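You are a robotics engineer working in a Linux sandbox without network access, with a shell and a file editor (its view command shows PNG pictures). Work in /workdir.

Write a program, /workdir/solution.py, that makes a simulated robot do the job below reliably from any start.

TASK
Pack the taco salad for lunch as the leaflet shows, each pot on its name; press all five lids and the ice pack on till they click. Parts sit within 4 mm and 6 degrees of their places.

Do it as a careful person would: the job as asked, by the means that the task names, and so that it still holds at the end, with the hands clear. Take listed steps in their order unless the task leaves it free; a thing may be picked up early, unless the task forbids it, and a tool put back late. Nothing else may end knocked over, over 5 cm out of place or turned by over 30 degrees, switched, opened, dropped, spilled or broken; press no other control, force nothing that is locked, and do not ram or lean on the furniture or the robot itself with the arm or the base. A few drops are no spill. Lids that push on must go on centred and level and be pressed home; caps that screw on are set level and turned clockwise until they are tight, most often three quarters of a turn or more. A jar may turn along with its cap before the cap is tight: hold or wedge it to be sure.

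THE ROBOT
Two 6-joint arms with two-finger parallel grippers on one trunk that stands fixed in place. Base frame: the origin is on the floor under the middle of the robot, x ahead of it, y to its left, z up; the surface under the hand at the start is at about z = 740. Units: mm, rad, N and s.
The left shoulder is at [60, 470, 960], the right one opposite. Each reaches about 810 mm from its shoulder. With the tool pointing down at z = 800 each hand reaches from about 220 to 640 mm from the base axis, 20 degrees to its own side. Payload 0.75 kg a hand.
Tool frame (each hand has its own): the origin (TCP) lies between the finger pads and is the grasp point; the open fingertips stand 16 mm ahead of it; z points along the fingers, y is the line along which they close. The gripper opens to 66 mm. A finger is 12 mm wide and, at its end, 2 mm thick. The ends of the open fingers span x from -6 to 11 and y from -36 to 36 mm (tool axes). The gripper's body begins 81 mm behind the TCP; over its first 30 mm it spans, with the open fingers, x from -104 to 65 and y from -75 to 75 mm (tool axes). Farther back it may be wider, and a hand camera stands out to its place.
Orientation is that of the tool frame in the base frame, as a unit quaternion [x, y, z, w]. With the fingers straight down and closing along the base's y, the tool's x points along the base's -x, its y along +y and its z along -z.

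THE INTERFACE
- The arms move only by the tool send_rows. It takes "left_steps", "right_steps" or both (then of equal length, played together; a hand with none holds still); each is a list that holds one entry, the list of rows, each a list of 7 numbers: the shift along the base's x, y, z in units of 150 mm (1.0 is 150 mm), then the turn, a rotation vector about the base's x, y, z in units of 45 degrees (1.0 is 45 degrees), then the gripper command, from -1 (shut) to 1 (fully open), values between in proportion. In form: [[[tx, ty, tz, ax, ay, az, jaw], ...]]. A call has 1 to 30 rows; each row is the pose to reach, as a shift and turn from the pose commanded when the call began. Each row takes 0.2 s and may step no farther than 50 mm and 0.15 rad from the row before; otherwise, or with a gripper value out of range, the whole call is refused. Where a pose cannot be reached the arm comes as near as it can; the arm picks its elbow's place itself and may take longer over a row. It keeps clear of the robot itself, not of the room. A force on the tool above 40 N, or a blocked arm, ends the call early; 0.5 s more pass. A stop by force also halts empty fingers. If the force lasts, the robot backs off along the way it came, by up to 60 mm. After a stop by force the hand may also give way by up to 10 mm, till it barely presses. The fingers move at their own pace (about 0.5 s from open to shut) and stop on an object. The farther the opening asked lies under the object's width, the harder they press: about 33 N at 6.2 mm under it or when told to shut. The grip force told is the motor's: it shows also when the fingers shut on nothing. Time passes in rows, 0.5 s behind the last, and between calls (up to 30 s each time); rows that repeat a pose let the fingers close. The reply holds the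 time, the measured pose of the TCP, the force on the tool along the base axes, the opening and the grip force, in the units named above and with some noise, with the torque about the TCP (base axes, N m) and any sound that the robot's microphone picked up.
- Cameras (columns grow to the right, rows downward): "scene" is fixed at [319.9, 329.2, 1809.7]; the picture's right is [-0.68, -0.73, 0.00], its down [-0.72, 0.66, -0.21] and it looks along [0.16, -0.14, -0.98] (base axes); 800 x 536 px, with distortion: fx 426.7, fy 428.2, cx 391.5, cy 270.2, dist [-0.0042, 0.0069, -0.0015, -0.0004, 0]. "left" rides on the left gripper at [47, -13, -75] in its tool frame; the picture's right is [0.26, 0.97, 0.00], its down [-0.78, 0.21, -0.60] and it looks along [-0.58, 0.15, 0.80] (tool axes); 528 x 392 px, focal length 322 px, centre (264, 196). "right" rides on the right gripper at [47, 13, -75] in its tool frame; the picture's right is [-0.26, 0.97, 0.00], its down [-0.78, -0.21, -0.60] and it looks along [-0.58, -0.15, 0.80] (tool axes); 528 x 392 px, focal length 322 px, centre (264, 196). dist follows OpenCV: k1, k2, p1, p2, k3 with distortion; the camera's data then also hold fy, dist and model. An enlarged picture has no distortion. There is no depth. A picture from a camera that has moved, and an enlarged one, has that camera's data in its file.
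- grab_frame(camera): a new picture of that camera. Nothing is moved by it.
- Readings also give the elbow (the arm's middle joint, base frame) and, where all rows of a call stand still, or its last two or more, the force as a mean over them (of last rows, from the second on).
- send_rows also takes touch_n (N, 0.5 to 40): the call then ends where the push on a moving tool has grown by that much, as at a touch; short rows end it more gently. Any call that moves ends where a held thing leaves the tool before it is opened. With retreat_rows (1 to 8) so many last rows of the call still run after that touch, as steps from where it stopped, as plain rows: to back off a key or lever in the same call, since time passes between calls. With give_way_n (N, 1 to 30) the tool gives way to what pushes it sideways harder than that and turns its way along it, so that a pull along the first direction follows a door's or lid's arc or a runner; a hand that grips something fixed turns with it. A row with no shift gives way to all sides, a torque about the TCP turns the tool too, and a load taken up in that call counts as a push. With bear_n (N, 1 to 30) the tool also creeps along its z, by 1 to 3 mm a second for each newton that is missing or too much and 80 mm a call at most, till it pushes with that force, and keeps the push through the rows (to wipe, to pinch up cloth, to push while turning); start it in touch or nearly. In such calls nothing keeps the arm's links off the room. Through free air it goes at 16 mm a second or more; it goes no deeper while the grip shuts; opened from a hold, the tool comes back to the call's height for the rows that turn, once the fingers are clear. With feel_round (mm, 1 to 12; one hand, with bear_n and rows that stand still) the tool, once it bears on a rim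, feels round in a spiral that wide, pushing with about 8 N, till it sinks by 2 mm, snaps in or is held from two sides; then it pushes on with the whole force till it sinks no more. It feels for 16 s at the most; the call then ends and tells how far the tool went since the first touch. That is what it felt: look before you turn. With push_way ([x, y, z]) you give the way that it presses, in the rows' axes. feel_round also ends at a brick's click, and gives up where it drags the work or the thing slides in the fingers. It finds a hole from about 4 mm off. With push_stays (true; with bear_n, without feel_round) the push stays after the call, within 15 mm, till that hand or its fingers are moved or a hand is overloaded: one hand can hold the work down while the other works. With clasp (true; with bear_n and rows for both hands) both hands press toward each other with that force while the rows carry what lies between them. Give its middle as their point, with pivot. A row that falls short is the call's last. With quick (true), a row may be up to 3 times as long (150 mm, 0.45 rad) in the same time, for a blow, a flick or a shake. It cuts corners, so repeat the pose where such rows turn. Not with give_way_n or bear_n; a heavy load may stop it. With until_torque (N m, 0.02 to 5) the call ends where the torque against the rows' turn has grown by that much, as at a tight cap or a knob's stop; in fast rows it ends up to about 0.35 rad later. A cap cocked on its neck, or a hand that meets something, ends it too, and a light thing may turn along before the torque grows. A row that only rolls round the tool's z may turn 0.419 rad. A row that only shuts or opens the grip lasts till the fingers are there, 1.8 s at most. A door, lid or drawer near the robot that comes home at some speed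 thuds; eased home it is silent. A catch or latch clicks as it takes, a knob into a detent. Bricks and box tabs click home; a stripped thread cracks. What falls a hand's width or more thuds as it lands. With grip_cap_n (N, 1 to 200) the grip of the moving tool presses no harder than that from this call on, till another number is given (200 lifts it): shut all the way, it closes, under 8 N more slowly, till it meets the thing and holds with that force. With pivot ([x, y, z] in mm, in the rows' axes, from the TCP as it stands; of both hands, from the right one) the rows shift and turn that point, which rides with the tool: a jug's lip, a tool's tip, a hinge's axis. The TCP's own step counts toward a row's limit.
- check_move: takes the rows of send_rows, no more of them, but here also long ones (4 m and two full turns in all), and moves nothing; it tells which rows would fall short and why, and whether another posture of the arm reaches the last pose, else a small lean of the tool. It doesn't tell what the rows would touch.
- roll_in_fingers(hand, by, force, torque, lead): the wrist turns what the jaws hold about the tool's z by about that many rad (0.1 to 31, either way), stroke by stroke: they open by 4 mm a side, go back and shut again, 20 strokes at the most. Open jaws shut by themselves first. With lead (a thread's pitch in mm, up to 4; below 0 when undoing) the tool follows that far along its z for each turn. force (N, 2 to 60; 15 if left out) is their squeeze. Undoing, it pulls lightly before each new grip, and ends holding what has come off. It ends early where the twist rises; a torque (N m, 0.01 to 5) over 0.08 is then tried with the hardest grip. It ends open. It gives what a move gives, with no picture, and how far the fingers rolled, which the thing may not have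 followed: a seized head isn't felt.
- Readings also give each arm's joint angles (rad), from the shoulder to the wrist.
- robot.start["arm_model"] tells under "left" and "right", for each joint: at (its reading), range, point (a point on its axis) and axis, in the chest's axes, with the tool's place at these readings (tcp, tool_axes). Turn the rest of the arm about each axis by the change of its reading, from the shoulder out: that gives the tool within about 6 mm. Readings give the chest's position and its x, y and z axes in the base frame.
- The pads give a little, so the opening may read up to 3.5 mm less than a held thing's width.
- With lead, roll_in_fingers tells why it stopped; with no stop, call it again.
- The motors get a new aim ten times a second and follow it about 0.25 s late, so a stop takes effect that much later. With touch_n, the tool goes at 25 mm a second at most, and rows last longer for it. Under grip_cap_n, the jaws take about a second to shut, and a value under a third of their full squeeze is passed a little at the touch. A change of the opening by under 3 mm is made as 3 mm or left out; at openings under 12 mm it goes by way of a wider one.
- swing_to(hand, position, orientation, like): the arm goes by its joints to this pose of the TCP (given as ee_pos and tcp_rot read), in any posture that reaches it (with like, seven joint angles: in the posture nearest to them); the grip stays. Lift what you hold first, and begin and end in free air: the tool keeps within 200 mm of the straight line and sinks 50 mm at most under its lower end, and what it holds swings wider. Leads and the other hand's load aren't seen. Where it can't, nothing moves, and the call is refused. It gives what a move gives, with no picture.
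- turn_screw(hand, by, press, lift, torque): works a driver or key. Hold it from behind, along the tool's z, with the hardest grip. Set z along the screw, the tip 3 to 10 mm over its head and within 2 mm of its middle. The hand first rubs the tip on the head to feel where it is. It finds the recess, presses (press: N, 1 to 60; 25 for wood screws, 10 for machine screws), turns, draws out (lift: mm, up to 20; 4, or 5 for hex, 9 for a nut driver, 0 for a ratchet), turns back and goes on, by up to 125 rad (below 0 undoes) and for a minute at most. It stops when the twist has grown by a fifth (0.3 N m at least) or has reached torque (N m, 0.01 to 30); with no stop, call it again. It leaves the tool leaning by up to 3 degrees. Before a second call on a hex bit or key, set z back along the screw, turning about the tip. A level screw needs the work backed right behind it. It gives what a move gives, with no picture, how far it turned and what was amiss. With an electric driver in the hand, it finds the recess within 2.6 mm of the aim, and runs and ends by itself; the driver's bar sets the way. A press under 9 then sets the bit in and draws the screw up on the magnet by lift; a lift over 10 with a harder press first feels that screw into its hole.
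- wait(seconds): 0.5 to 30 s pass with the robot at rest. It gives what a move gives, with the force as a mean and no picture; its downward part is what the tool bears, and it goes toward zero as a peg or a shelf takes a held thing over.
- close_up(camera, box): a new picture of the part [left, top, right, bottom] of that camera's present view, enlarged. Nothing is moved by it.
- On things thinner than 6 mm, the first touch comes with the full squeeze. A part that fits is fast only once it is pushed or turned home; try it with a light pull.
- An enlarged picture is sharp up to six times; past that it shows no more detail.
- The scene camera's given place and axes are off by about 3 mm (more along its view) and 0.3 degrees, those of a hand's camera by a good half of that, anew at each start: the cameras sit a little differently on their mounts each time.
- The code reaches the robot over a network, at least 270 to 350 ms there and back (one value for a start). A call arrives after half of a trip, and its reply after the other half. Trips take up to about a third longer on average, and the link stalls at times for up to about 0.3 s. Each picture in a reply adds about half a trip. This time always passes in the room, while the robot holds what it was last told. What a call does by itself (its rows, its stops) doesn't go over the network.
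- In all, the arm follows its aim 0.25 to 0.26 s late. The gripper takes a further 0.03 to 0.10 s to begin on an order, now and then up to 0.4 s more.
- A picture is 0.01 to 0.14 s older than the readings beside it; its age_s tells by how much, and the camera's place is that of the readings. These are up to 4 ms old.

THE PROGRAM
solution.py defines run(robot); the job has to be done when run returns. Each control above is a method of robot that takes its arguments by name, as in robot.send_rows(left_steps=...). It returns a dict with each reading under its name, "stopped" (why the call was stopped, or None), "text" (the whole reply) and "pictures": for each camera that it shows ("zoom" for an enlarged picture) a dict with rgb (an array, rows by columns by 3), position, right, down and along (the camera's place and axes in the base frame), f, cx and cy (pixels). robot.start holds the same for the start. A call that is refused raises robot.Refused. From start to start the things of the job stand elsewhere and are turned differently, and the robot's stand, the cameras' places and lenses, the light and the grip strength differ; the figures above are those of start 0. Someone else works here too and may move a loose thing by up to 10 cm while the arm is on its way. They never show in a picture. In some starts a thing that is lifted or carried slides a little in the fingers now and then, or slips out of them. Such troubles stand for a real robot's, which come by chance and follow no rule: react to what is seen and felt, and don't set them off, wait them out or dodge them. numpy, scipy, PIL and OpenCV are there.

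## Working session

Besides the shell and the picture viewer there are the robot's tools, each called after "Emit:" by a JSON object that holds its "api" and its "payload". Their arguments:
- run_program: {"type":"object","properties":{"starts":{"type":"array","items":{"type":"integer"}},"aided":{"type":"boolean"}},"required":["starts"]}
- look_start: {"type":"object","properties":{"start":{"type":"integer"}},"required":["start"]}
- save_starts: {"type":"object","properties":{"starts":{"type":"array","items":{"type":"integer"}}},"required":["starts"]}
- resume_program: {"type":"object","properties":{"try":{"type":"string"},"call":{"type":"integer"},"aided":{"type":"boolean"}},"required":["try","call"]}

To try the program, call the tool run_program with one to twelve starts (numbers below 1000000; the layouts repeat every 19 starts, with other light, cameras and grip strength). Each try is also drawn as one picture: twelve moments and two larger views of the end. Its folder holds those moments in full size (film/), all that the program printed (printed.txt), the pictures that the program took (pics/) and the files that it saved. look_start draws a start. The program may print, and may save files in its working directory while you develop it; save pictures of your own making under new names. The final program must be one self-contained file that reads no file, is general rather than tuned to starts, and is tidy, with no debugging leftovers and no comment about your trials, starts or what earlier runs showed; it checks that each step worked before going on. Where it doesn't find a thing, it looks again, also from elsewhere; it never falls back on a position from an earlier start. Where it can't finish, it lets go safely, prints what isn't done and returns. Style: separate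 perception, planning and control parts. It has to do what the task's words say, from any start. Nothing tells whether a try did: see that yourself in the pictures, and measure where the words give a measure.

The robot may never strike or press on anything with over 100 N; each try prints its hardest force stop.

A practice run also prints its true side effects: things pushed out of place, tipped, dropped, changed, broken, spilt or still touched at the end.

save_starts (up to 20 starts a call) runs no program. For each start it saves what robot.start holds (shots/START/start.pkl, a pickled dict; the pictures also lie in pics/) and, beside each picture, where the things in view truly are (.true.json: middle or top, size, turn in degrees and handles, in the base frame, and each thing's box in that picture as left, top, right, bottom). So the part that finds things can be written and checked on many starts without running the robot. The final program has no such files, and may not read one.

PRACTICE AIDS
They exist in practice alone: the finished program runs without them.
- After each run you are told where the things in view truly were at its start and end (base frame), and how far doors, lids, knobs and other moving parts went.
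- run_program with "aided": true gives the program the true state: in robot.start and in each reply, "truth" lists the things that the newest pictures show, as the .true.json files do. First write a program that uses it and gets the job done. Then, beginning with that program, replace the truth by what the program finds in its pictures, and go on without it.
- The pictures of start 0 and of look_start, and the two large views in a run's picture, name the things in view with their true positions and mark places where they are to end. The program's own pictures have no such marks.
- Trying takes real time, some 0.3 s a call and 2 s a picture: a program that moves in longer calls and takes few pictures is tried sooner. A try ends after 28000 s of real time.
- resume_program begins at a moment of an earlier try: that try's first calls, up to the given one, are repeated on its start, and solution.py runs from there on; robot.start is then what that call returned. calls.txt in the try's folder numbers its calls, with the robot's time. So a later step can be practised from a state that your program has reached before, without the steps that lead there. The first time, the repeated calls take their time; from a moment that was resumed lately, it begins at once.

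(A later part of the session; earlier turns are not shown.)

```bash
cd /workdir && ls -la . src tmp | head -100 && wc -l src/*.py
```

```text
.:
total 260
drwxr-xr-x  9 agent agent  4096 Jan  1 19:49 .
drwxr-xr-x 22 root  root   4096 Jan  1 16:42 ..
drwxr-xr-x  2 agent agent  4096 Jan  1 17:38 __pycache__
-rw-r--r--  1 agent agent  5453 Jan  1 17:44 bat.py
-rwxr-xr-x  1 agent agent   306 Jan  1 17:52 build.sh
-rw-r--r--  1 agent agent 74385 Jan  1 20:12 core.py
-rw-r--r--  1 agent agent  5990 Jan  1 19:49 dev.py
-rw-r--r--  1 agent agent    26 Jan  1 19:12 exp1.py
-rw-r--r--  1 agent agent   569 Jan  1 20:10 exp2.py
-rw-r--r--  1 agent agent  2421 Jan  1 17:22 explib.py
-rw-r--r--  1 agent agent  1311 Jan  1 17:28 kin0.py
-rw-r--r--  1 agent agent  3604 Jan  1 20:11 off.py
drwxr-xr-x  2 agent agent  4096 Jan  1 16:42 pics
-rwxr-xr-x  1 agent agent   254 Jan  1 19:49 pr.sh
-rwxr-xr-x  1 agent agent    94 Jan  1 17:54 r
drwxr-xr-x 28 agent agent  4096 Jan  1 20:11 runs
-rw-r--r--  1 agent agent  1063 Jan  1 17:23 sheet.py
drwxr-xr-x 21 agent agent  4096 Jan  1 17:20 shots
-rw-r--r--  1 agent agent 80713 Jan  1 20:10 solution.py
drwxr-xr-x  2 agent agent  4096 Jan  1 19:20 src
drwxr-xr-x  3 agent agent  4096 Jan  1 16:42 start0
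drwxr-xr-x  2 agent agent  4096 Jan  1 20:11 tmp
-rw-r--r--  1 agent agent  1431 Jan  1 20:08 v.py
-rw-r--r--  1 agent agent  1627 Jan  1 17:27 vis0.py

src:
total 96
drwxr-xr-x 2 agent agent  4096 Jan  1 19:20 .
drwxr-xr-x 9 agent agent  4096 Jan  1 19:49 ..
-rw-r--r-- 1 agent agent  4237 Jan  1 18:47 10_geometry.py
-rw-r--r-- 1 agent agent 14301 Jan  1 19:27 20_shapes.py
-rw-r--r-- 1 agent agent  7748 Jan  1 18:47 30_fitting.py
-rw-r--r-- 1 agent agent  2603 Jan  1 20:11 40_finding.py
-rw-r--r-- 1 agent agent  3842 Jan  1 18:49 45_sight.py
-rw-r--r-- 1 agent agent 16879 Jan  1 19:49 50_control.py
-rw-r--r-- 1 agent agent 11240 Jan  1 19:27 60_planning.py
-rw-r--r-- 1 agent agent 13535 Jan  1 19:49 70_job.py

tmp:
total 16152
drwxr-xr-x 2 agent agent    4096 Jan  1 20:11 .
drwxr-xr-x 9 agent agent    4096 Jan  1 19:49 ..
-rw-r--r-- 1 agent agent    1483 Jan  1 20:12 a.py
-rw-r--r-- 1 agent agent    1687 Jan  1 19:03 a.txt
-rw-r--r-- 1 agent agent 5484771 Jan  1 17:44 arm.pkl
-rw-r--r-- 1 agent agent    1164 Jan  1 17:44 arm.py
-rw-r--r-- 1 agent agent    1690 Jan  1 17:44 armfit.py
-rw-r--r-- 1 agent agent    1527 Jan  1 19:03 b.txt
-rw-r--r-- 1 agent agent   34590 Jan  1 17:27 ba.pkl
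-rw-r--r-- 1 agent agent    3850 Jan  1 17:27 ba.py
-rw-r--r-- 1 agent agent    2921 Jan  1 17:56 err004r.pkl
-rw-r--r-- 1 agent agent    2921 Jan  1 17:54 err008.pkl
-rw-r--r-- 1 agent agent    2242 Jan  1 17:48 fing.py
-rw-r--r-- 1 agent agent    2347 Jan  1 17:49 fing2.py
-rw-r--r-- 1 agent agent     729 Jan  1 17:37 kp.py
-rw-r--r-- 1 agent agent     914 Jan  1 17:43 lab.py
-rw-r--r-- 1 agent agent     708 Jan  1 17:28 lag.py
-rw-r--r-- 1 agent agent 3355935 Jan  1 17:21 m0.png
-rw-r--r-- 1 agent agent 3294771 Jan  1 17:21 m1.png
-rw-r--r-- 1 agent agent    1045 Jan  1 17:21 mont.py
-rw-r--r-- 1 agent agent     393 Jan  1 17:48 mount.pkl
-rw-r--r-- 1 agent agent    2209 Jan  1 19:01 p1.py
-rw-r--r-- 1 agent agent     729 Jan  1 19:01 p2.py
-rw-r--r-- 1 agent agent 1378535 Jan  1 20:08 scan.png
-rw-r--r-- 1 agent agent     739 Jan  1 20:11 scans.py
-rw-r--r-- 1 agent agent 2849183 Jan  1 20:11 sheet.png
-rw-r--r-- 1 agent agent    1184 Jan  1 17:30 steps.py
-rw-r--r-- 1 agent agent     647 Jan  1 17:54 t1.py
-rw-r--r-- 1 agent agent     881 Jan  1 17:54 t2.py
-rw-r--r-- 1 agent agent     465 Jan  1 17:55 t3.py
-rw-r--r-- 1 agent agent     946 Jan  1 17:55 t4.py
-rw-r--r-- 1 agent agent    1149 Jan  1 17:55 t5.py
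-rw-r--r-- 1 agent agent    2462 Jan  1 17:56 t5b.py
-rw-r--r-- 1 agent agent    1620 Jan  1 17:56 t6.py
-rw-r--r-- 1 agent agent    1649 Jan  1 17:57 t7.py
-rw-r--r-- 1 agent agent     821 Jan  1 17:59 t8.py
-rw-r--r-- 1 agent agent    1374 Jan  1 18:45 t9.py
  128 src/10_geometry.py
  325 src/20_shapes.py
  158 src/30_fitting.py
   46 src/40_finding.py
   85 src/45_sight.py
  318 src/50_control.py
  226 src/60_planning.py
  315 src/70_job.py
 1601 total
```

```bash
cd /workdir && cat src/10_geometry.py src/20_shapes.py
```

```text
import itertools
from dataclasses import dataclass, field, replace

import cv2
import numpy as np
from scipy.ndimage import maximum_filter1d
from scipy.spatial.transform import Rotation


class Trouble(Exception):
    """A step went wrong in a way that may be mended by looking again and repeating it."""


# =====================================================================================================
# Geometry. Poses are 4 x 4 matrices, in mm and rad.
# =====================================================================================================

X, Y, Z = np.eye(3)
DEG = np.pi / 180


def turn(vector):
    """The rotation matrix of a rotation vector."""
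    return cv2.Rodrigues(np.asarray(vector, float))[0]


def turn_vector(matrix):
    return Rotation.from_matrix(matrix).as_rotvec()


def pose_of(position=(0, 0, 0), rotation=np.eye(3)):
    pose = np.eye(4)
    pose[:3, :3], pose[:3, 3] = rotation, position
    return pose


def flat_pose(position, yaw=0.0):
    return pose_of(position, turn(Z * yaw))


def inverse(pose):
    return pose_of(-pose[:3, :3].T @ pose[:3, 3], pose[:3, :3].T)


def carry(pose, points):
    return np.asarray(points, float) @ pose[:3, :3].T + pose[:3, 3]


def nudged(pose, step):
    """The pose shifted by step[:3] and turned about its own origin by step[3:], in the outer axes."""
    return pose_of(pose[:3, 3] + step[:3], turn(step[3:]) @ pose[:3, :3])


def step_between(first, second):
    return np.r_[second[:3, 3] - first[:3, 3], turn_vector(second[:3, :3] @ first[:3, :3].T)]


def raised(pose, height):
    return pose_of(pose[:3, 3] + Z * height, pose[:3, :3])


def yaw_of(pose):
    return np.arctan2(pose[1, 0] - pose[0, 1], pose[0, 0] + pose[1, 1])


def tilt_of(pose):
    return np.arccos(np.clip(pose[2, 2], -1, 1))


def levelled(pose):
    return flat_pose(pose[:3, 3], yaw_of(pose))


def apart(first, second):
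    """The horizontal distance between two poses."""
    return np.linalg.norm(first[:2, 3] - second[:2, 3])


def unit(vectors):
    return vectors / np.maximum(np.linalg.norm(vectors, axis=-1, keepdims=True), 1e-9)


def wrapped(angle, period=2 * np.pi):
    return (angle + period / 2) % period - period / 2


def angle_about(axis, first, second):
    """The turn about the axis that takes the first vector nearest to the second."""
    return np.arctan2(axis @ np.cross(first, second), first @ second - (axis @ first) * (axis @ second))


def angle_between(first, second):
    return np.arccos(np.clip(unit(first) @ unit(second), -1, 1))


def orthonormal(matrix):
    left, _, right = np.linalg.svd(np.asarray(matrix, float))
    return left @ right


def hand_rotation(heading, lean):
    """Fingers down, closing across the heading and leaning toward it, with the camera behind them."""
    return turn(Z * heading) @ turn(-Y * lean) @ np.diag([-1.0, 1, -1])


def spread_of(sideways, height, tilt, yaw):
    """The covariance of a pose step, from standard deviations in mm and degrees."""
    return np.diag(np.square([sideways, sideways, height, tilt * DEG, tilt * DEG, yaw * DEG]))


def outline(half_x, half_y, radius, z, centre=(0, 0), spacing=4.0):
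    """Points and outward normals round a level rounded rectangle; a circle if all three sizes agree."""
    core = np.array([half_x - radius, half_y - radius])
    points, normals = [], []
    for quarter, signs in enumerate([(1, 1), (-1, 1), (-1, -1), (1, -1)]):
        corner = core * signs
        count = int(round(radius * np.pi / 2 / spacing))
        for angle in (quarter + (np.arange(count) + 0.5) / max(count, 1)) * np.pi / 2:
            normals.append([np.cos(angle), np.sin(angle)])
            points.append(corner + radius * np.array(normals[-1]))
        normal = np.round([np.cos((quarter + 1) * np.pi / 2), np.sin((quarter + 1) * np.pi / 2)])
        length = 2 * core[quarter % 2]
        count = int(round(length / spacing))
        for share in (np.arange(count) + 0.5) / max(count, 1):
            normals.append(normal)
            points.append(corner + radius * normal + share * length * np.array([-normal[1], normal[0]]))
    points = np.array(points) + centre
    return np.c_[points, np.full(len(points), z)], np.c_[normals, np.zeros(len(points))]


# =====================================================================================================
# The parts and the hand: their sizes and the edges that a camera sees of them.
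# A part's frame lies in the middle of its underside, with x along its length.
# =====================================================================================================

TABLE = 740.0
HAND_CAMERA = {
    'left': pose_of([47, -12.6, -75], orthonormal([[0.2569, -0.7759, -0.5761], [0.9664, 0.2061, 0.1534], [0, -0.5962, 0.8028]])),
    'right': pose_of([47, 12.6, -75], orthonormal([[-0.2569, -0.7759, -0.5761], [0.9664, -0.2061, -0.1534], [0, -0.5962, 0.8028]])),
}
FINGER_END = np.array([3.5, 0, 16.0])       # the middle between the fingertips, in the tool frame


@dataclass
class Edges:
    """Points on an edge. The sign tells whether the channel rises or falls outward (0: either); with a
    width the edge is a thin line, and the sign tells whether it is light or dark."""
    points: np.ndarray
    outward: np.ndarray
    along: np.ndarray
    channel: str
    sign: int
    contrast: float
    width: float = 0.0

    def where(self, keep):
        return replace(self, points=self.points[keep], outward=self.outward[keep], along=self.along[keep])


def level_edges(contour, keep, *look):
    points, outward = contour
    keep = np.broadcast_to(keep, len(points))
    return Edges(points[keep], outward[keep], np.cross(Z, outward[keep]), *look)


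def straight_edges(start, end, outward, count, *look):
    start, end = np.array(start, float), np.array(end, float)
    points = start + (end - start) * ((np.arange(count) + 0.5) / count)[:, None]
    return Edges(points, np.tile(outward, (count, 1)), np.tile(unit(end - start), (count, 1)), *look)


def facing(contour, eye):
    """The cosine between a wall's outward normal and the way to the eye."""
    return np.sum(unit(eye - contour[0]) * contour[1], 1)


def side_edges(radius, low, high, eye, count, *look):
    """The two sides of an upright cylinder, as the eye sees them."""
    distance = np.hypot(*eye[:2])
    if distance < 1.3 * radius:
        return []
    angles = np.arctan2(eye[1], eye[0]) + np.arccos(radius / distance) * np.array([1, -1])
    return [straight_edges(radius * normal + Z * low, radius * normal + Z * high, normal, count, *look)
            for normal in np.c_[np.cos(angles), np.sin(angles), [0, 0]]]


def rounded_edges(half, height, radius, centre, eye, *look):
    """The outline of a box with rounded edges, as the eye sees it."""
    edges = []
    for z, up in ((height - radius, 1), (radius, -1)):
        points, outward = outline(half[0] - radius, half[1] - radius, 0, z, centre, 3)
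        grazing = unit(np.cross(np.cross(Z, outward), eye - points))
        grazing *= np.sign(np.sum(grazing * outward, 1))[:, None]
        edges.append(level_edges((points + radius * grazing, outward), up * grazing[:, 2] > 0, *look))
    return edges


def finger_hulls(opening):
    hulls = []
    for side in (1, -1):
        blade = [[x, y, z] for z, xs, thick in ((16, (-2, 9), 2.5), (-44, (-14, 22), 25)) for x in xs for y in (0, thick)]
        carriage = [[x, y, z] for x, z in ((21, -38), (21, -55), (-20, -38), (-20, -55), (12, -29)) for y in (3, 65)]
        hulls += [(np.array(hull) + Y * opening / 2) * [1, side, 1] for hull in (blade, carriage)]
    return hulls


def hand_points(opening):
    """Points on the outside of the hand, in the tool frame."""
    blade = [[3.5 + x * (6 + 0.19 * up), opening / 2 + y * (2 + 0.41 * up), 16 - up]
             for up in np.arange(0, 45, 2.0) for x in (-1, 0, 1) for y in (0, 1)]
    carriage = list(itertools.product(np.linspace(-21, 21, 4), opening / 2 + np.linspace(10, 42, 5), [-34]))
    camera = list(itertools.product([30, 50, 68], np.linspace(0, 35, 3), [-66]))
    body = list(itertools.product(np.linspace(-104, 65, 9), np.linspace(0, 75, 4), [-81]))
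    points = np.array(blade + carriage + camera + body)
    return np.vstack([points, points * [1, -1, 1]])


class Fingers:
    """The open fingers, in the tool frame."""

    def __init__(self, opening):
        self.half = opening / 2

    def edges(self, eye):
        edges = []
        for side in (1, -1):
            y = side * self.half
            edges += [straight_edges([-1.45, y, 16], [8.4, y, 16], -side * Y, 6, 'light', 1, 20),
                      straight_edges([-1.45, y, 16], [-9.85, y, -24], -X - side * Y, 14, 'light', 1, 20),
                      straight_edges([8.4, y + side * 1.3, 16], [16.6, y + side * 18.15, -24], X + Z, 14, 'light', 1, 20)]
        return edges


def box_distance(points, half, corner, height, centre=(0, 0), wall=None):
    """The signed distance from an upright box with rounded corners, or from its wall alone."""
    beyond = np.abs(points[..., :2] - centre) - half + corner
    sideways = np.linalg.norm(np.maximum(beyond, 0), axis=-1) + np.minimum(beyond.max(-1), 0) - corner
    if wall:
        sideways = np.abs(sideways + wall / 2) - wall / 2
    above = points[..., 2] - height
    return np.hypot(np.maximum(sideways, 0), np.maximum(above, 0)) + np.minimum(np.maximum(sideways, above), 0)


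class Shape:
    """A part, bounded by a rounded box."""
    half = (0.0, 0.0)
    corner = 0.0
    height = 0.0
    turns = (0.0, np.pi)            # the turns about z that leave it looking the same

    def contour(self, z, inset=0.0, spacing=5.0):
        return outline(self.half[0] - inset, self.half[1] - inset, max(self.corner - inset, 0), z, spacing=spacing)

    def distance(self, points):
        return box_distance(points, self.half, self.corner, self.height)

    def hulls(self, pose):
        return [carry(pose, np.vstack([self.contour(z, spacing=8)[0] for z in (0, self.height)]))]

    def silhouette(self, eye, *look, spacing=5.0):
        """The outline against the background: the top edge on the far side, the bottom one on the near."""
        top, bottom = self.contour(self.height, spacing=spacing), self.contour(0, spacing=spacing)
        return [level_edges(top, facing(top, eye) < 0, *look), level_edges(bottom, facing(bottom, eye) > 0.1, *look)]


class Holder(Shape):
    """The labels read along x."""
    half, corner, height = (95.5, 75.5), 10.5, 2.2
    wells = np.array([[-55, 42], [55, 42], [-55, -42], [55, -42]], float)
    ring_inner, ring_outer, ring_top = 23.5, 26.9, 11.6
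    label_half, label_shift, label_z = (21.2, 7.8), 3.0, 2.8
    bar_half, bar_top = (19.0, 5.7), 19.0
    post_x, post_half, cradle_floor, post_top = 22.0, (3.0, 10.5), 30.0, 37.5

    def edges(self, eye):
        edges = self.silhouette(eye, 'light', 1, 12, spacing=7)
        for well in self.wells:
            label = outline(*self.label_half, 0, self.label_z, well + [0, self.label_shift])
            over_ring = label[0] + (eye - label[0]) * (self.ring_top - self.label_z) / (eye[2] - self.label_z)
            open_view = np.linalg.norm(over_ring[:, :2] - well, axis=1) < self.ring_inner - 1
            inner = outline(*[self.ring_inner] * 3, self.ring_top, well, 7)
            outer = outline(*[self.ring_outer] * 3, self.ring_top, well, 7)
            foot = outline(*[self.ring_outer] * 3, self.height, well, 7)
            edges += [level_edges(label, open_view, 'light', -1, 25),
                      level_edges(inner, facing(inner, eye) < -0.2, 'light', 1, 4),
                      level_edges(outer, facing(outer, eye) > 0.2, 'light', -1, 4),
                      level_edges(foot, facing(foot, eye) > 0.2, 'light', 1, 4)]
        return edges

    def distance(self, points):
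        folded = np.concatenate([np.abs(points[..., :2]), points[..., 2:]], -1)
        return np.min([super().distance(points), box_distance(points, self.bar_half, 0, self.bar_top),
                       box_distance(folded, self.post_half, 0, self.post_top, (self.post_x, 0)),
                       box_distance(folded, [self.ring_outer] * 2, self.ring_outer, self.ring_top, self.wells[1])], 0)


class TubLid(Shape):
    half, corner, height = (104.0, 84.0), 13.3, 11.1
    frame_half, frame_corner, frame_wall, frame_top = (58.45, 26.65), 7.5, 3.0, 21.2

    def frame(self, z, inset=0.0):
        return outline(self.frame_half[0] - inset, self.frame_half[1] - inset, self.frame_corner - inset, z)

    def edges(self, eye):
        top = self.contour(self.height)
        edges = self.silhouette(eye, 'orange', -1, 15)
        edges.append(level_edges(top, facing(top, eye) > 0.2, 'light', -1, 6))
        for z, sign in ((self.frame_top, -1), (self.height, 1)):
            outer, inner = self.frame(z), self.frame(z, self.frame_wall)
            edges += [level_edges(outer, facing(outer, eye) > 0.2, 'light', sign, 5),
                      level_edges(inner, facing(inner, eye) < -0.2, 'light', -sign, 5)]
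        return edges

    def distance(self, points):
        frame = box_distance(points, self.frame_half, self.frame_corner, self.frame_top, wall=self.frame_wall)
        return np.minimum(super().distance(points), frame)


class PotLid(Shape):
    half, corner, height = (26.65, 26.65), 26.65, 11.9
    turns = np.arange(24) * np.pi / 12

    def edges(self, eye):
        top, bottom = self.contour(self.height, spacing=2.5), self.contour(0, spacing=4)
        return [level_edges(top, True, 'blue', -1, 15),
                level_edges(bottom, facing(bottom, eye) > 0.25, 'light', 0, 10)]


class Pot(Shape):
    half, corner, height = (23.0, 23.0), 23.0, 41.6
    turns = PotLid.turns
    wall = 1.4

    def edges(self, eye):
        rim, foot = self.contour(self.height, self.wall / 2, 2.5), self.contour(0.8, spacing=2.5)
        return [level_edges(rim, True, 'blue', 1, 3, self.wall),
                level_edges(foot, facing(foot, eye) > 0.05, 'blue', -1, 6),
                *side_edges(self.half[0], 3, self.height - 3, eye, 10, 'blue', -1, 6)]


class IcePack(Shape):
    half, corner, height = (55.0, 23.0), 5.0, 22.6

    def edges(self, eye):
        return rounded_edges(self.half, self.height, self.corner, (0, 0), eye, 'clear', -1, 15)


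class Fork(Shape):
    """The tines point along x."""
    half, corner, height = (68.0, 11.0), 2.8, 11.3
    turns = (0.0,)
    handle_half, handle_middle = (47.0, 5.5), (-20.5, 0)
    head_half, head_middle, head_top = (20.0, 11.0), (48.0, 0), 3.0

    def edges(self, eye):
        handle = rounded_edges(self.handle_half, self.height, self.corner, self.handle_middle, eye, 'teal', -1, 15)
        edges = [edge.where(edge.points[:, 0] < 23) for edge in handle]
        for side in (1, -1):
            z = self.head_top / 2 if side * eye[1] > self.half[1] else self.head_top
            corners = np.array([[29.5, 5.7, z], [38, 11, z], [46, 11, z], [66, 10, z]]) * [1, side, 1]
            edges += [straight_edges(start, end, side * Y, 5, 'teal', -1, 15) for start, end in zip(corners, corners[1:])]
        return edges

    def distance(self, points):
        return np.minimum(box_distance(points, self.handle_half, 0, self.height, self.handle_middle),
                          box_distance(points, self.head_half, 0, self.head_top, self.head_middle))

    def hulls(self, pose):
        boxes = (self.handle_half, self.handle_middle, self.height), (self.head_half, self.head_middle, self.head_top)
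        return [carry(pose, np.vstack([outline(*half, 0, z, middle)[0] for z in (0, top)])) for half, middle, top in boxes]


class Tub(Shape):
    half, corner, height = (100.0, 80.0), 11.5, 89.7
    wall = 2.0
    ledge = 34.0                    # the height at which the holder rests

    def edges(self, eye):
        rim, middle, foot = self.contour(self.height), self.contour(self.height, self.wall / 2), self.contour(0)
        return [level_edges(rim, facing(rim, eye) < -0.1, 'blue', 0, 5),
                level_edges(middle, facing(middle, eye) > 0, 'blue', 1, 5, self.wall),
                level_edges(foot, facing(foot, eye) > 0.1, 'blue', -1, 12)]

    def distance(self, points):
        return box_distance(points, self.half, self.corner, self.height, wall=self.wall)

    def hulls(self, pose):
        return []


class Board(Shape):
    corner, height = 12.0, 7.0

    def __init__(self, half):
        self.half = half

    def edges(self, eye):
        return self.silhouette(eye, 'light', 0, 5, spacing=8)


class Group(Shape):
    """Parts that may hide one another, and others that may hide them, as (shape, pose in the group's frame)."""

    def __init__(self, members, bystanders=()):
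        self.members, self.bystanders = members, list(bystanders)

    def edges(self, eye):
        edges = []
        for index, (shape, pose) in enumerate(self.members):
            others = self.members[:index] + self.members[index + 1:] + self.bystanders
            for edge in shape.edges(carry(inverse(pose), eye)):
                points = carry(pose, edge.points)
                rays = points[:, None] + unit(eye - points)[:, None] * np.arange(2, 60, 4)[:, None]
                seen = np.ones(len(points), bool)
                for other, place in others:
                    seen &= other.distance(carry(inverse(place), rays)).min(1) > 0
                edges.append(replace(edge, points=points, outward=edge.outward @ pose[:3, :3].T,
                                     along=edge.along @ pose[:3, :3].T).where(seen))
        return edges


@dataclass(eq=False)
class Part:
    """A thing of the job. Once it is packed, its pose is kept in the frame of the part that it sits on."""
    name: str
    shape: Shape
    local: np.ndarray = None
    base: 'Part' = None

    @property
    def pose(self):
        return self.local if self.base is None else self.base.pose @ self.local

    @pose.setter
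    def pose(self, pose):
        self.local = pose if self.base is None else inverse(self.base.pose) @ pose

    def move_with_base(self, pose):
        if self.base is None:
            self.local = pose
        else:
            self.base.move_with_base(pose @ inverse(self.local))

    def rest_on(self, base):
        pose = self.pose
        self.base = base
        self.pose = pose

    def rides_on(self, other):
        return self is other or (self.base is not None and self.base.rides_on(other))

    def distance(self, points):
        return self.shape.distance(carry(inverse(self.pose), points))
```

```bash
cd /workdir && cat src/30_fitting.py src/40_finding.py src/45_sight.py
```

```text
# =====================================================================================================
# Perception: pictures, and fitting a part's edges to them
# =====================================================================================================

CHANNELS = {
    'light': lambda r, g, b: (r + g + b) / 3,
    'blue': lambda r, g, b: b,
    'clear': lambda r, g, b: 200 * (b - r) / (r + b + 20),
    'orange': lambda r, g, b: 400 * (r - g) / (r + g + 20),
    'teal': lambda r, g, b: 200 * (g - r) / (r + g + 20),
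    'leaf': lambda r, g, b: 200 * (g - b) / (g + b + 20) + 400 * (g - r) / (r + g + 20),
}


class Picture:
    """An undistorted picture with its camera's pose, and the hulls that are known to block its view."""

    def __init__(self, shot, pose=None):
        self.rgb = np.asarray(shot['rgb'])
        if pose is None:
            pose = pose_of(shot['position'], orthonormal(np.transpose([shot['right'], shot['down'], shot['along']])))
        self.pose = pose
        self.focal = shot['f']
        self.centre = np.array([shot['cx'], shot['cy']]) - 0.5
        self.blocked = np.zeros(self.rgb.shape[:2], np.uint8)
        self._channels = {}

    def channel(self, name):
        if name not in self._channels:
            smooth = cv2.GaussianBlur(self.rgb.astype(np.float32), (0, 0), 0.7)
            self._channels[name] = CHANNELS[name](*cv2.split(smooth))
        return self._channels[name]

    def project(self, points):
        local = (points - self.pose[:3, 3]) @ self.pose[:3, :3]
        return self.focal * local[..., :2] / np.maximum(local[..., 2:], 2.0) + self.centre

    def mask_of(self, hulls, margin):
        """The blocked pixels, with those of these hulls (arrays of points) and a margin in mm round them."""
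        mask = self.blocked.copy()
        for hull in hulls:
            depth = (hull - self.pose[:3, 3]) @ self.pose[:3, 2]
            if depth.max() > 10:
                polygon = cv2.convexHull(np.clip(self.project(hull), -2e4, 2e4).astype(np.int32))
                cv2.fillConvexPoly(mask, polygon, 1)
                cv2.polylines(mask, [polygon], True, 1, int(2 * margin * self.focal / depth.max()) + 3)
        return mask

    def shows(self, pixels, mask):
        height, width = mask.shape
        inside = np.all((pixels > 2) & (pixels < [width - 3, height - 3]), axis=-1)
        columns, rows = np.moveaxis(np.where(inside[..., None], pixels, 0).astype(int), -1, 0)
        return inside & (mask[rows, columns] == 0)


def sample(image, pixels):
    pixels = pixels.astype(np.float32)
    return cv2.remap(image, pixels[..., 0], pixels[..., 1], cv2.INTER_LINEAR, borderMode=cv2.BORDER_REPLICATE)


@dataclass
class Fit:
    """A pose found in a picture, what the picture says about it, and how well the edges bear it out."""
    pose: np.ndarray
    information: np.ndarray = field(default_factory=lambda: np.zeros((6, 6)))
    found: int = 0
    sought: int = 0

    @property
    def support(self):
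        return self.found / max(self.sought, 1)


def edge_responses(picture, shape, pose, mask, offsets):
    """For each visible edge point: the edge's strength at these pixel offsets across it, and how a pose
    step moves it across."""
    eye = carry(inverse(pose), picture.pose[:3, 3])
    responses, slopes = [np.zeros((0, len(offsets)))], [np.zeros((0, 6))]
    for edges in shape.edges(eye):
        points = carry(pose, edges.points)
        pixels = picture.project(points)
        seen = picture.shows(pixels, mask) & ((points - picture.pose[:3, 3]) @ picture.pose[:3, 2] > 20)
        if not seen.any():
            continue
        points, pixels = points[seen], pixels[seen]
        gain = np.stack([picture.project(points + 0.1 * axis) - pixels for axis in (X, Y, Z)], -1) * 10
        along = unit(np.einsum('nij,nj->ni', gain, edges.along[seen] @ pose[:3, :3].T))
        across = along[:, ::-1] * [1, -1]
        outward = np.einsum('ni,nij,nj->n', across, gain, edges.outward[seen] @ pose[:3, :3].T)
        across *= np.where(outward < 0, -1, 1)[:, None]
        slope = np.einsum('ni,nij->nj', across, gain)
        line = pixels[:, None] + offsets[:, None] * across[:, None]
        image = picture.channel(edges.channel)

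        def level(shift):
            shifted = line + np.reshape(shift, (-1, 1, 1)) * across[:, None]
            return sum(sample(image, shifted + k * along[:, None]) for k in (-2, -1, 0, 1, 2)) / 5

        if edges.width:
            gap = edges.width * np.linalg.norm(slope, axis=1) / 2 + 1.5
            response = level(0.0) - (level(gap) + level(-gap)) / 2
        else:
            response = level(1.0) - level(-1.0)
        response = response * edges.sign if edges.sign else np.abs(response)
        responses.append(np.where(picture.shows(line, mask), response / edges.contrast, 0))
        slopes.append(np.c_[slope, np.cross(points - pose[:3, 3], slope)])
    return np.vstack(responses), np.vstack(slopes)


def search_step(response, slopes, offsets, start, spread):
    """The pose step that puts most edge points on edges, by a narrowing random search."""
    random = np.random.default_rng(0)
    merit = np.clip(response, 0, None)
    merit = merit / (merit + 1)
    stiffness = np.linalg.inv(spread)
    rows = np.arange(len(merit))
    steps = np.vstack([np.zeros(6), start + random.normal(size=(1500, 6)) @ np.linalg.cholesky(spread).T])
    for slack in (5, 3, 2, 1, 0):
        wide = maximum_filter1d(merit, 2 * slack + 1) + maximum_filter1d(merit, slack | 1)
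        wide[:, [0, -1]] = 0
        columns = np.clip(np.rint(steps @ slopes.T - offsets[0]), 0, len(offsets) - 1).astype(int)
        score = wide[rows, columns].mean(1) - 0.004 * np.sum((steps - start) @ stiffness * (steps - start), 1)
        best = steps[np.argsort(-score)[:25]]
        near = np.linalg.inv(slopes.T @ slopes / len(slopes) / (0.4 * slack + 0.2) ** 2 + 4 * stiffness)
        steps = np.vstack([best, np.repeat(best, 30, 0) + random.normal(size=(750, 6)) @ np.linalg.cholesky(near).T])
    return best[0]


def fit_pose(picture, shape, guess, spread, hulls=(), margin=1.5):
    """Fit the shape's edges to the picture, starting from a guess with this covariance."""
    mask = picture.mask_of(hulls, margin)
    pose = guess
    for reach in (36, 12):
        offsets = np.arange(-reach, reach + 1.0)
        response, slopes = edge_responses(picture, shape, pose, mask, offsets)
        if len(slopes) < 8:
            return Fit(guess)
        pose = nudged(pose, search_step(response, slopes, offsets, step_between(pose, guess), spread))
    stiffness = np.linalg.inv(spread)
    offsets = np.arange(-3.5, 3.6, 0.5)
    for tolerance in (1.5, 1.0, 0.7):
        response, slopes = edge_responses(picture, shape, pose, mask, offsets)
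        if len(slopes) < 8:
            return Fit(guess)
        peaks = 1 + np.argmax((response * np.exp(-(offsets / (3 * tolerance)) ** 2))[:, 1:-1], 1)
        before, peak, after = (response[np.arange(len(peaks)), peaks + k] for k in (-1, 0, 1))
        shifts = offsets[peaks] + 0.5 * np.clip((before - after) / np.minimum(2 * (before + after) - 4 * peak, -1e-6), -1, 1)
        strength = np.where(peak > 0.5, np.minimum(peak, 1.5) / 1.5, 0)
        home, step = step_between(pose, guess), np.zeros(6)
        for _ in range(6):
            misses = shifts - slopes @ step
            weights = strength / (1 + (misses / tolerance) ** 2) ** 2
            information = slopes.T @ (slopes * weights[:, None])
            step = np.linalg.solve(information + stiffness, slopes.T @ (weights * shifts) + stiffness @ home)
        pose = nudged(pose, step)
    return Fit(pose, information, int(np.sum((np.abs(misses) < 1.2) & (peak > 0.7))), len(misses))


# =====================================================================================================
# Perception: finding the parts on the table
# =====================================================================================================

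WORK_AREA = np.array([[200.0, -520], [880, 600]])
LOOKING_DOWN = np.array([[0, -1.0, 0], [-1, 0, 0], [0, 0, -1]])


def view_from_above(pictures, area, z, scale):
    """Pictures from one place, joined and turned as if the camera had looked straight down on this area;
    a pixel spans `scale` mm at the height z. Each is laid over those before it, with their exposure."""
    eye = pictures[0].pose[:3, 3]
    x, y = np.meshgrid(*(np.arange(high, low, -scale) for low, high in area.T), indexing='ij')
    points = np.dstack([x, y, np.full_like(x, z)])
    rgb, blocked = np.zeros(points.shape, np.uint8), np.ones(x.shape, np.uint8)
    for picture in pictures:
        pixels = picture.project(points)
        shown = picture.shows(pixels, picture.blocked) & ((points - eye) @ picture.pose[:3, 2] > 10)
        colours, overlap = sample(picture.rgb, pixels), shown & (blocked == 0)
        gain = rgb[overlap].mean(0) / colours[overlap].mean(0) if overlap.any() else 1
        rgb[shown], blocked[shown] = np.minimum(colours[shown] * gain, 255), 0
    cy, cx = (area[1] - eye[:2]) / scale + 0.5
    view = Picture(dict(rgb=rgb, f=(eye[2] - z) / scale, cx=cx, cy=cy), pose_of(eye, LOOKING_DOWN))
    view.blocked = blocked
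    return view


def scan_table(robot, scale=0.8):
    """A sharp view of the whole work area, made of enlarged pictures from the scene camera."""
    whole = Picture(robot.grab_frame(camera='scene')['pictures']['scene'])
    size = np.array(whole.rgb.shape[1::-1])
    grid = np.array(list(itertools.product(*np.linspace(*WORK_AREA, 15).T, [TABLE])))
    pixels = np.clip(whole.project(grid), 0, size)
    zoom = np.linalg.norm(whole.pose[:3, 3] - grid.mean(0)) / whole.focal / scale
    tile = size / np.clip(zoom, 1, 5)
    low, span = pixels.min(0), np.maximum(np.ptp(pixels, axis=0) - tile, 0)
    counts = np.ceil(span / (0.94 * tile)).astype(int) + 1
    pictures = [whole]
    for corner in itertools.product(*map(np.linspace, low, low + span, counts)):
        corner = np.minimum(corner, size - tile)
        if np.any(np.all((pixels >= corner) & (pixels <= corner + tile), 1)):
            box = [int(value) for value in np.r_[corner, corner + tile]]
            pictures.append(Picture(robot.close_up(camera='scene', box=box)['pictures']['zoom']))
    return view_from_above(pictures, WORK_AREA, TABLE, scale)


# =====================================================================================================
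# Perception: measuring with the hand cameras
# =====================================================================================================

ROUGH, FAIR, FINE = 7.0, 2.5, 0.8       # how well a part's place is known beforehand, mm


def doubt_about(shape, sideways, height, tilt):
    """The covariance of a part's pose; a round part has no turn to find."""
    yaw = 0.01 if len(shape.turns) > 2 else sideways / shape.half[0] / DEG
    return spread_of(sideways, height, tilt, yaw)


def calibrate_mount(arm):
    """Find where the camera sits on the hand, from the open fingers in its picture."""
    picture = Picture(arm.robot.grab_frame(camera=arm.side)['pictures'][arm.side], HAND_CAMERA[arm.side])
    fit = fit_pose(picture, Fingers(arm.opening), np.eye(4), spread_of(2, 2, 0.25, 0.25))
    if fit.support > 0.6:
        arm.mount = inverse(fit.pose) @ HAND_CAMERA[arm.side]
    return fit.support > 0.6


def calibrate_readings(arm, part):
    """Learn the arm's reading error from a large part that lies flat on the table."""
    known = spread_of(2, 0.3, 0.05, 0.5)
    spread = arm.error.spread_at(arm.joints, part.pose[:3, 3]) + known
    picture = arm.photograph()
    fit = max((fit_pose(picture, part.shape, part.pose @ flat_pose([0, 0, 0], yaw), spread) for yaw in part.shape.turns),
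              key=lambda fit: fit.found)
    good = fit.support > 0.7 and fit.found > 80
    if good:
        turns = [part.pose @ flat_pose([0, 0, 0], yaw) for yaw in part.shape.turns]
        arm.error.learn(arm.joints, fit, min(turns, key=lambda pose: -pose[:3, 0] @ fit.pose[:3, 0]), known)
    return good


def load_hulls(arm):
    return [] if arm.load is None else arm.load.shape.hulls(arm.pose @ arm.held)


def outward_shape(part, parts):
    """What is seen of a part: itself, or for the holder also all that sits on it."""
    if not isinstance(part.shape, Holder):
        return part.shape
    return Group([(other.shape, inverse(part.pose) @ other.pose) for other in parts if other.rides_on(part)])


def measure(arm, picture, part, parts, doubt, loose=False):
    """Correct the part's pose from the picture; return whether it was seen there.
    A loose part may lie aslant or at another height than was thought."""
    shape = outward_shape(part, parts)
    if part.base is not None and not isinstance(part.shape, Holder) and not isinstance(part.shape, TubLid):
        shape = Group([(part.shape, np.eye(4))], [(other.shape, inverse(part.pose) @ other.pose) for other in parts
                                                  if other is not part and other.base is not None])
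    hulls = load_hulls(arm)
    level = doubt_about(part.shape, doubt, 4 if loose else min(doubt, 2), 0.25)
    fit = fit_pose(picture, shape, levelled(part.pose), level, hulls)
    if loose:
        aslant = fit_pose(picture, shape, part.pose, doubt_about(part.shape, doubt, 4, 8), hulls)
        if tilt_of(aslant.pose) > 2.5 * DEG and aslant.support > fit.support + 0.03:
            fit = aslant
    if fit.support < 0.6 or fit.found < 20:
        return False
    if loose:
        part.pose = fit.pose
    else:
        part.move_with_base(fit.pose)
    return True


def measure_load(arm, picture):
    """Correct the pose of the part in the hand; return whether it was seen there."""
    shape, pose = arm.load.shape, arm.pose
    fits = []
    for sideways, tilt in ((1.5, 1.5), (5, 7)):
        fits.append(fit_pose(picture, shape, pose @ arm.held, doubt_about(shape, sideways, sideways, tilt)))
        if fits[-1].support > 0.8:
            break
    fit = max(fits, key=lambda fit: fit.support)
    if fit.support < 0.5 or fit.found < 10:
        return False
    arm.held = inverse(pose) @ fit.pose
    return True
```

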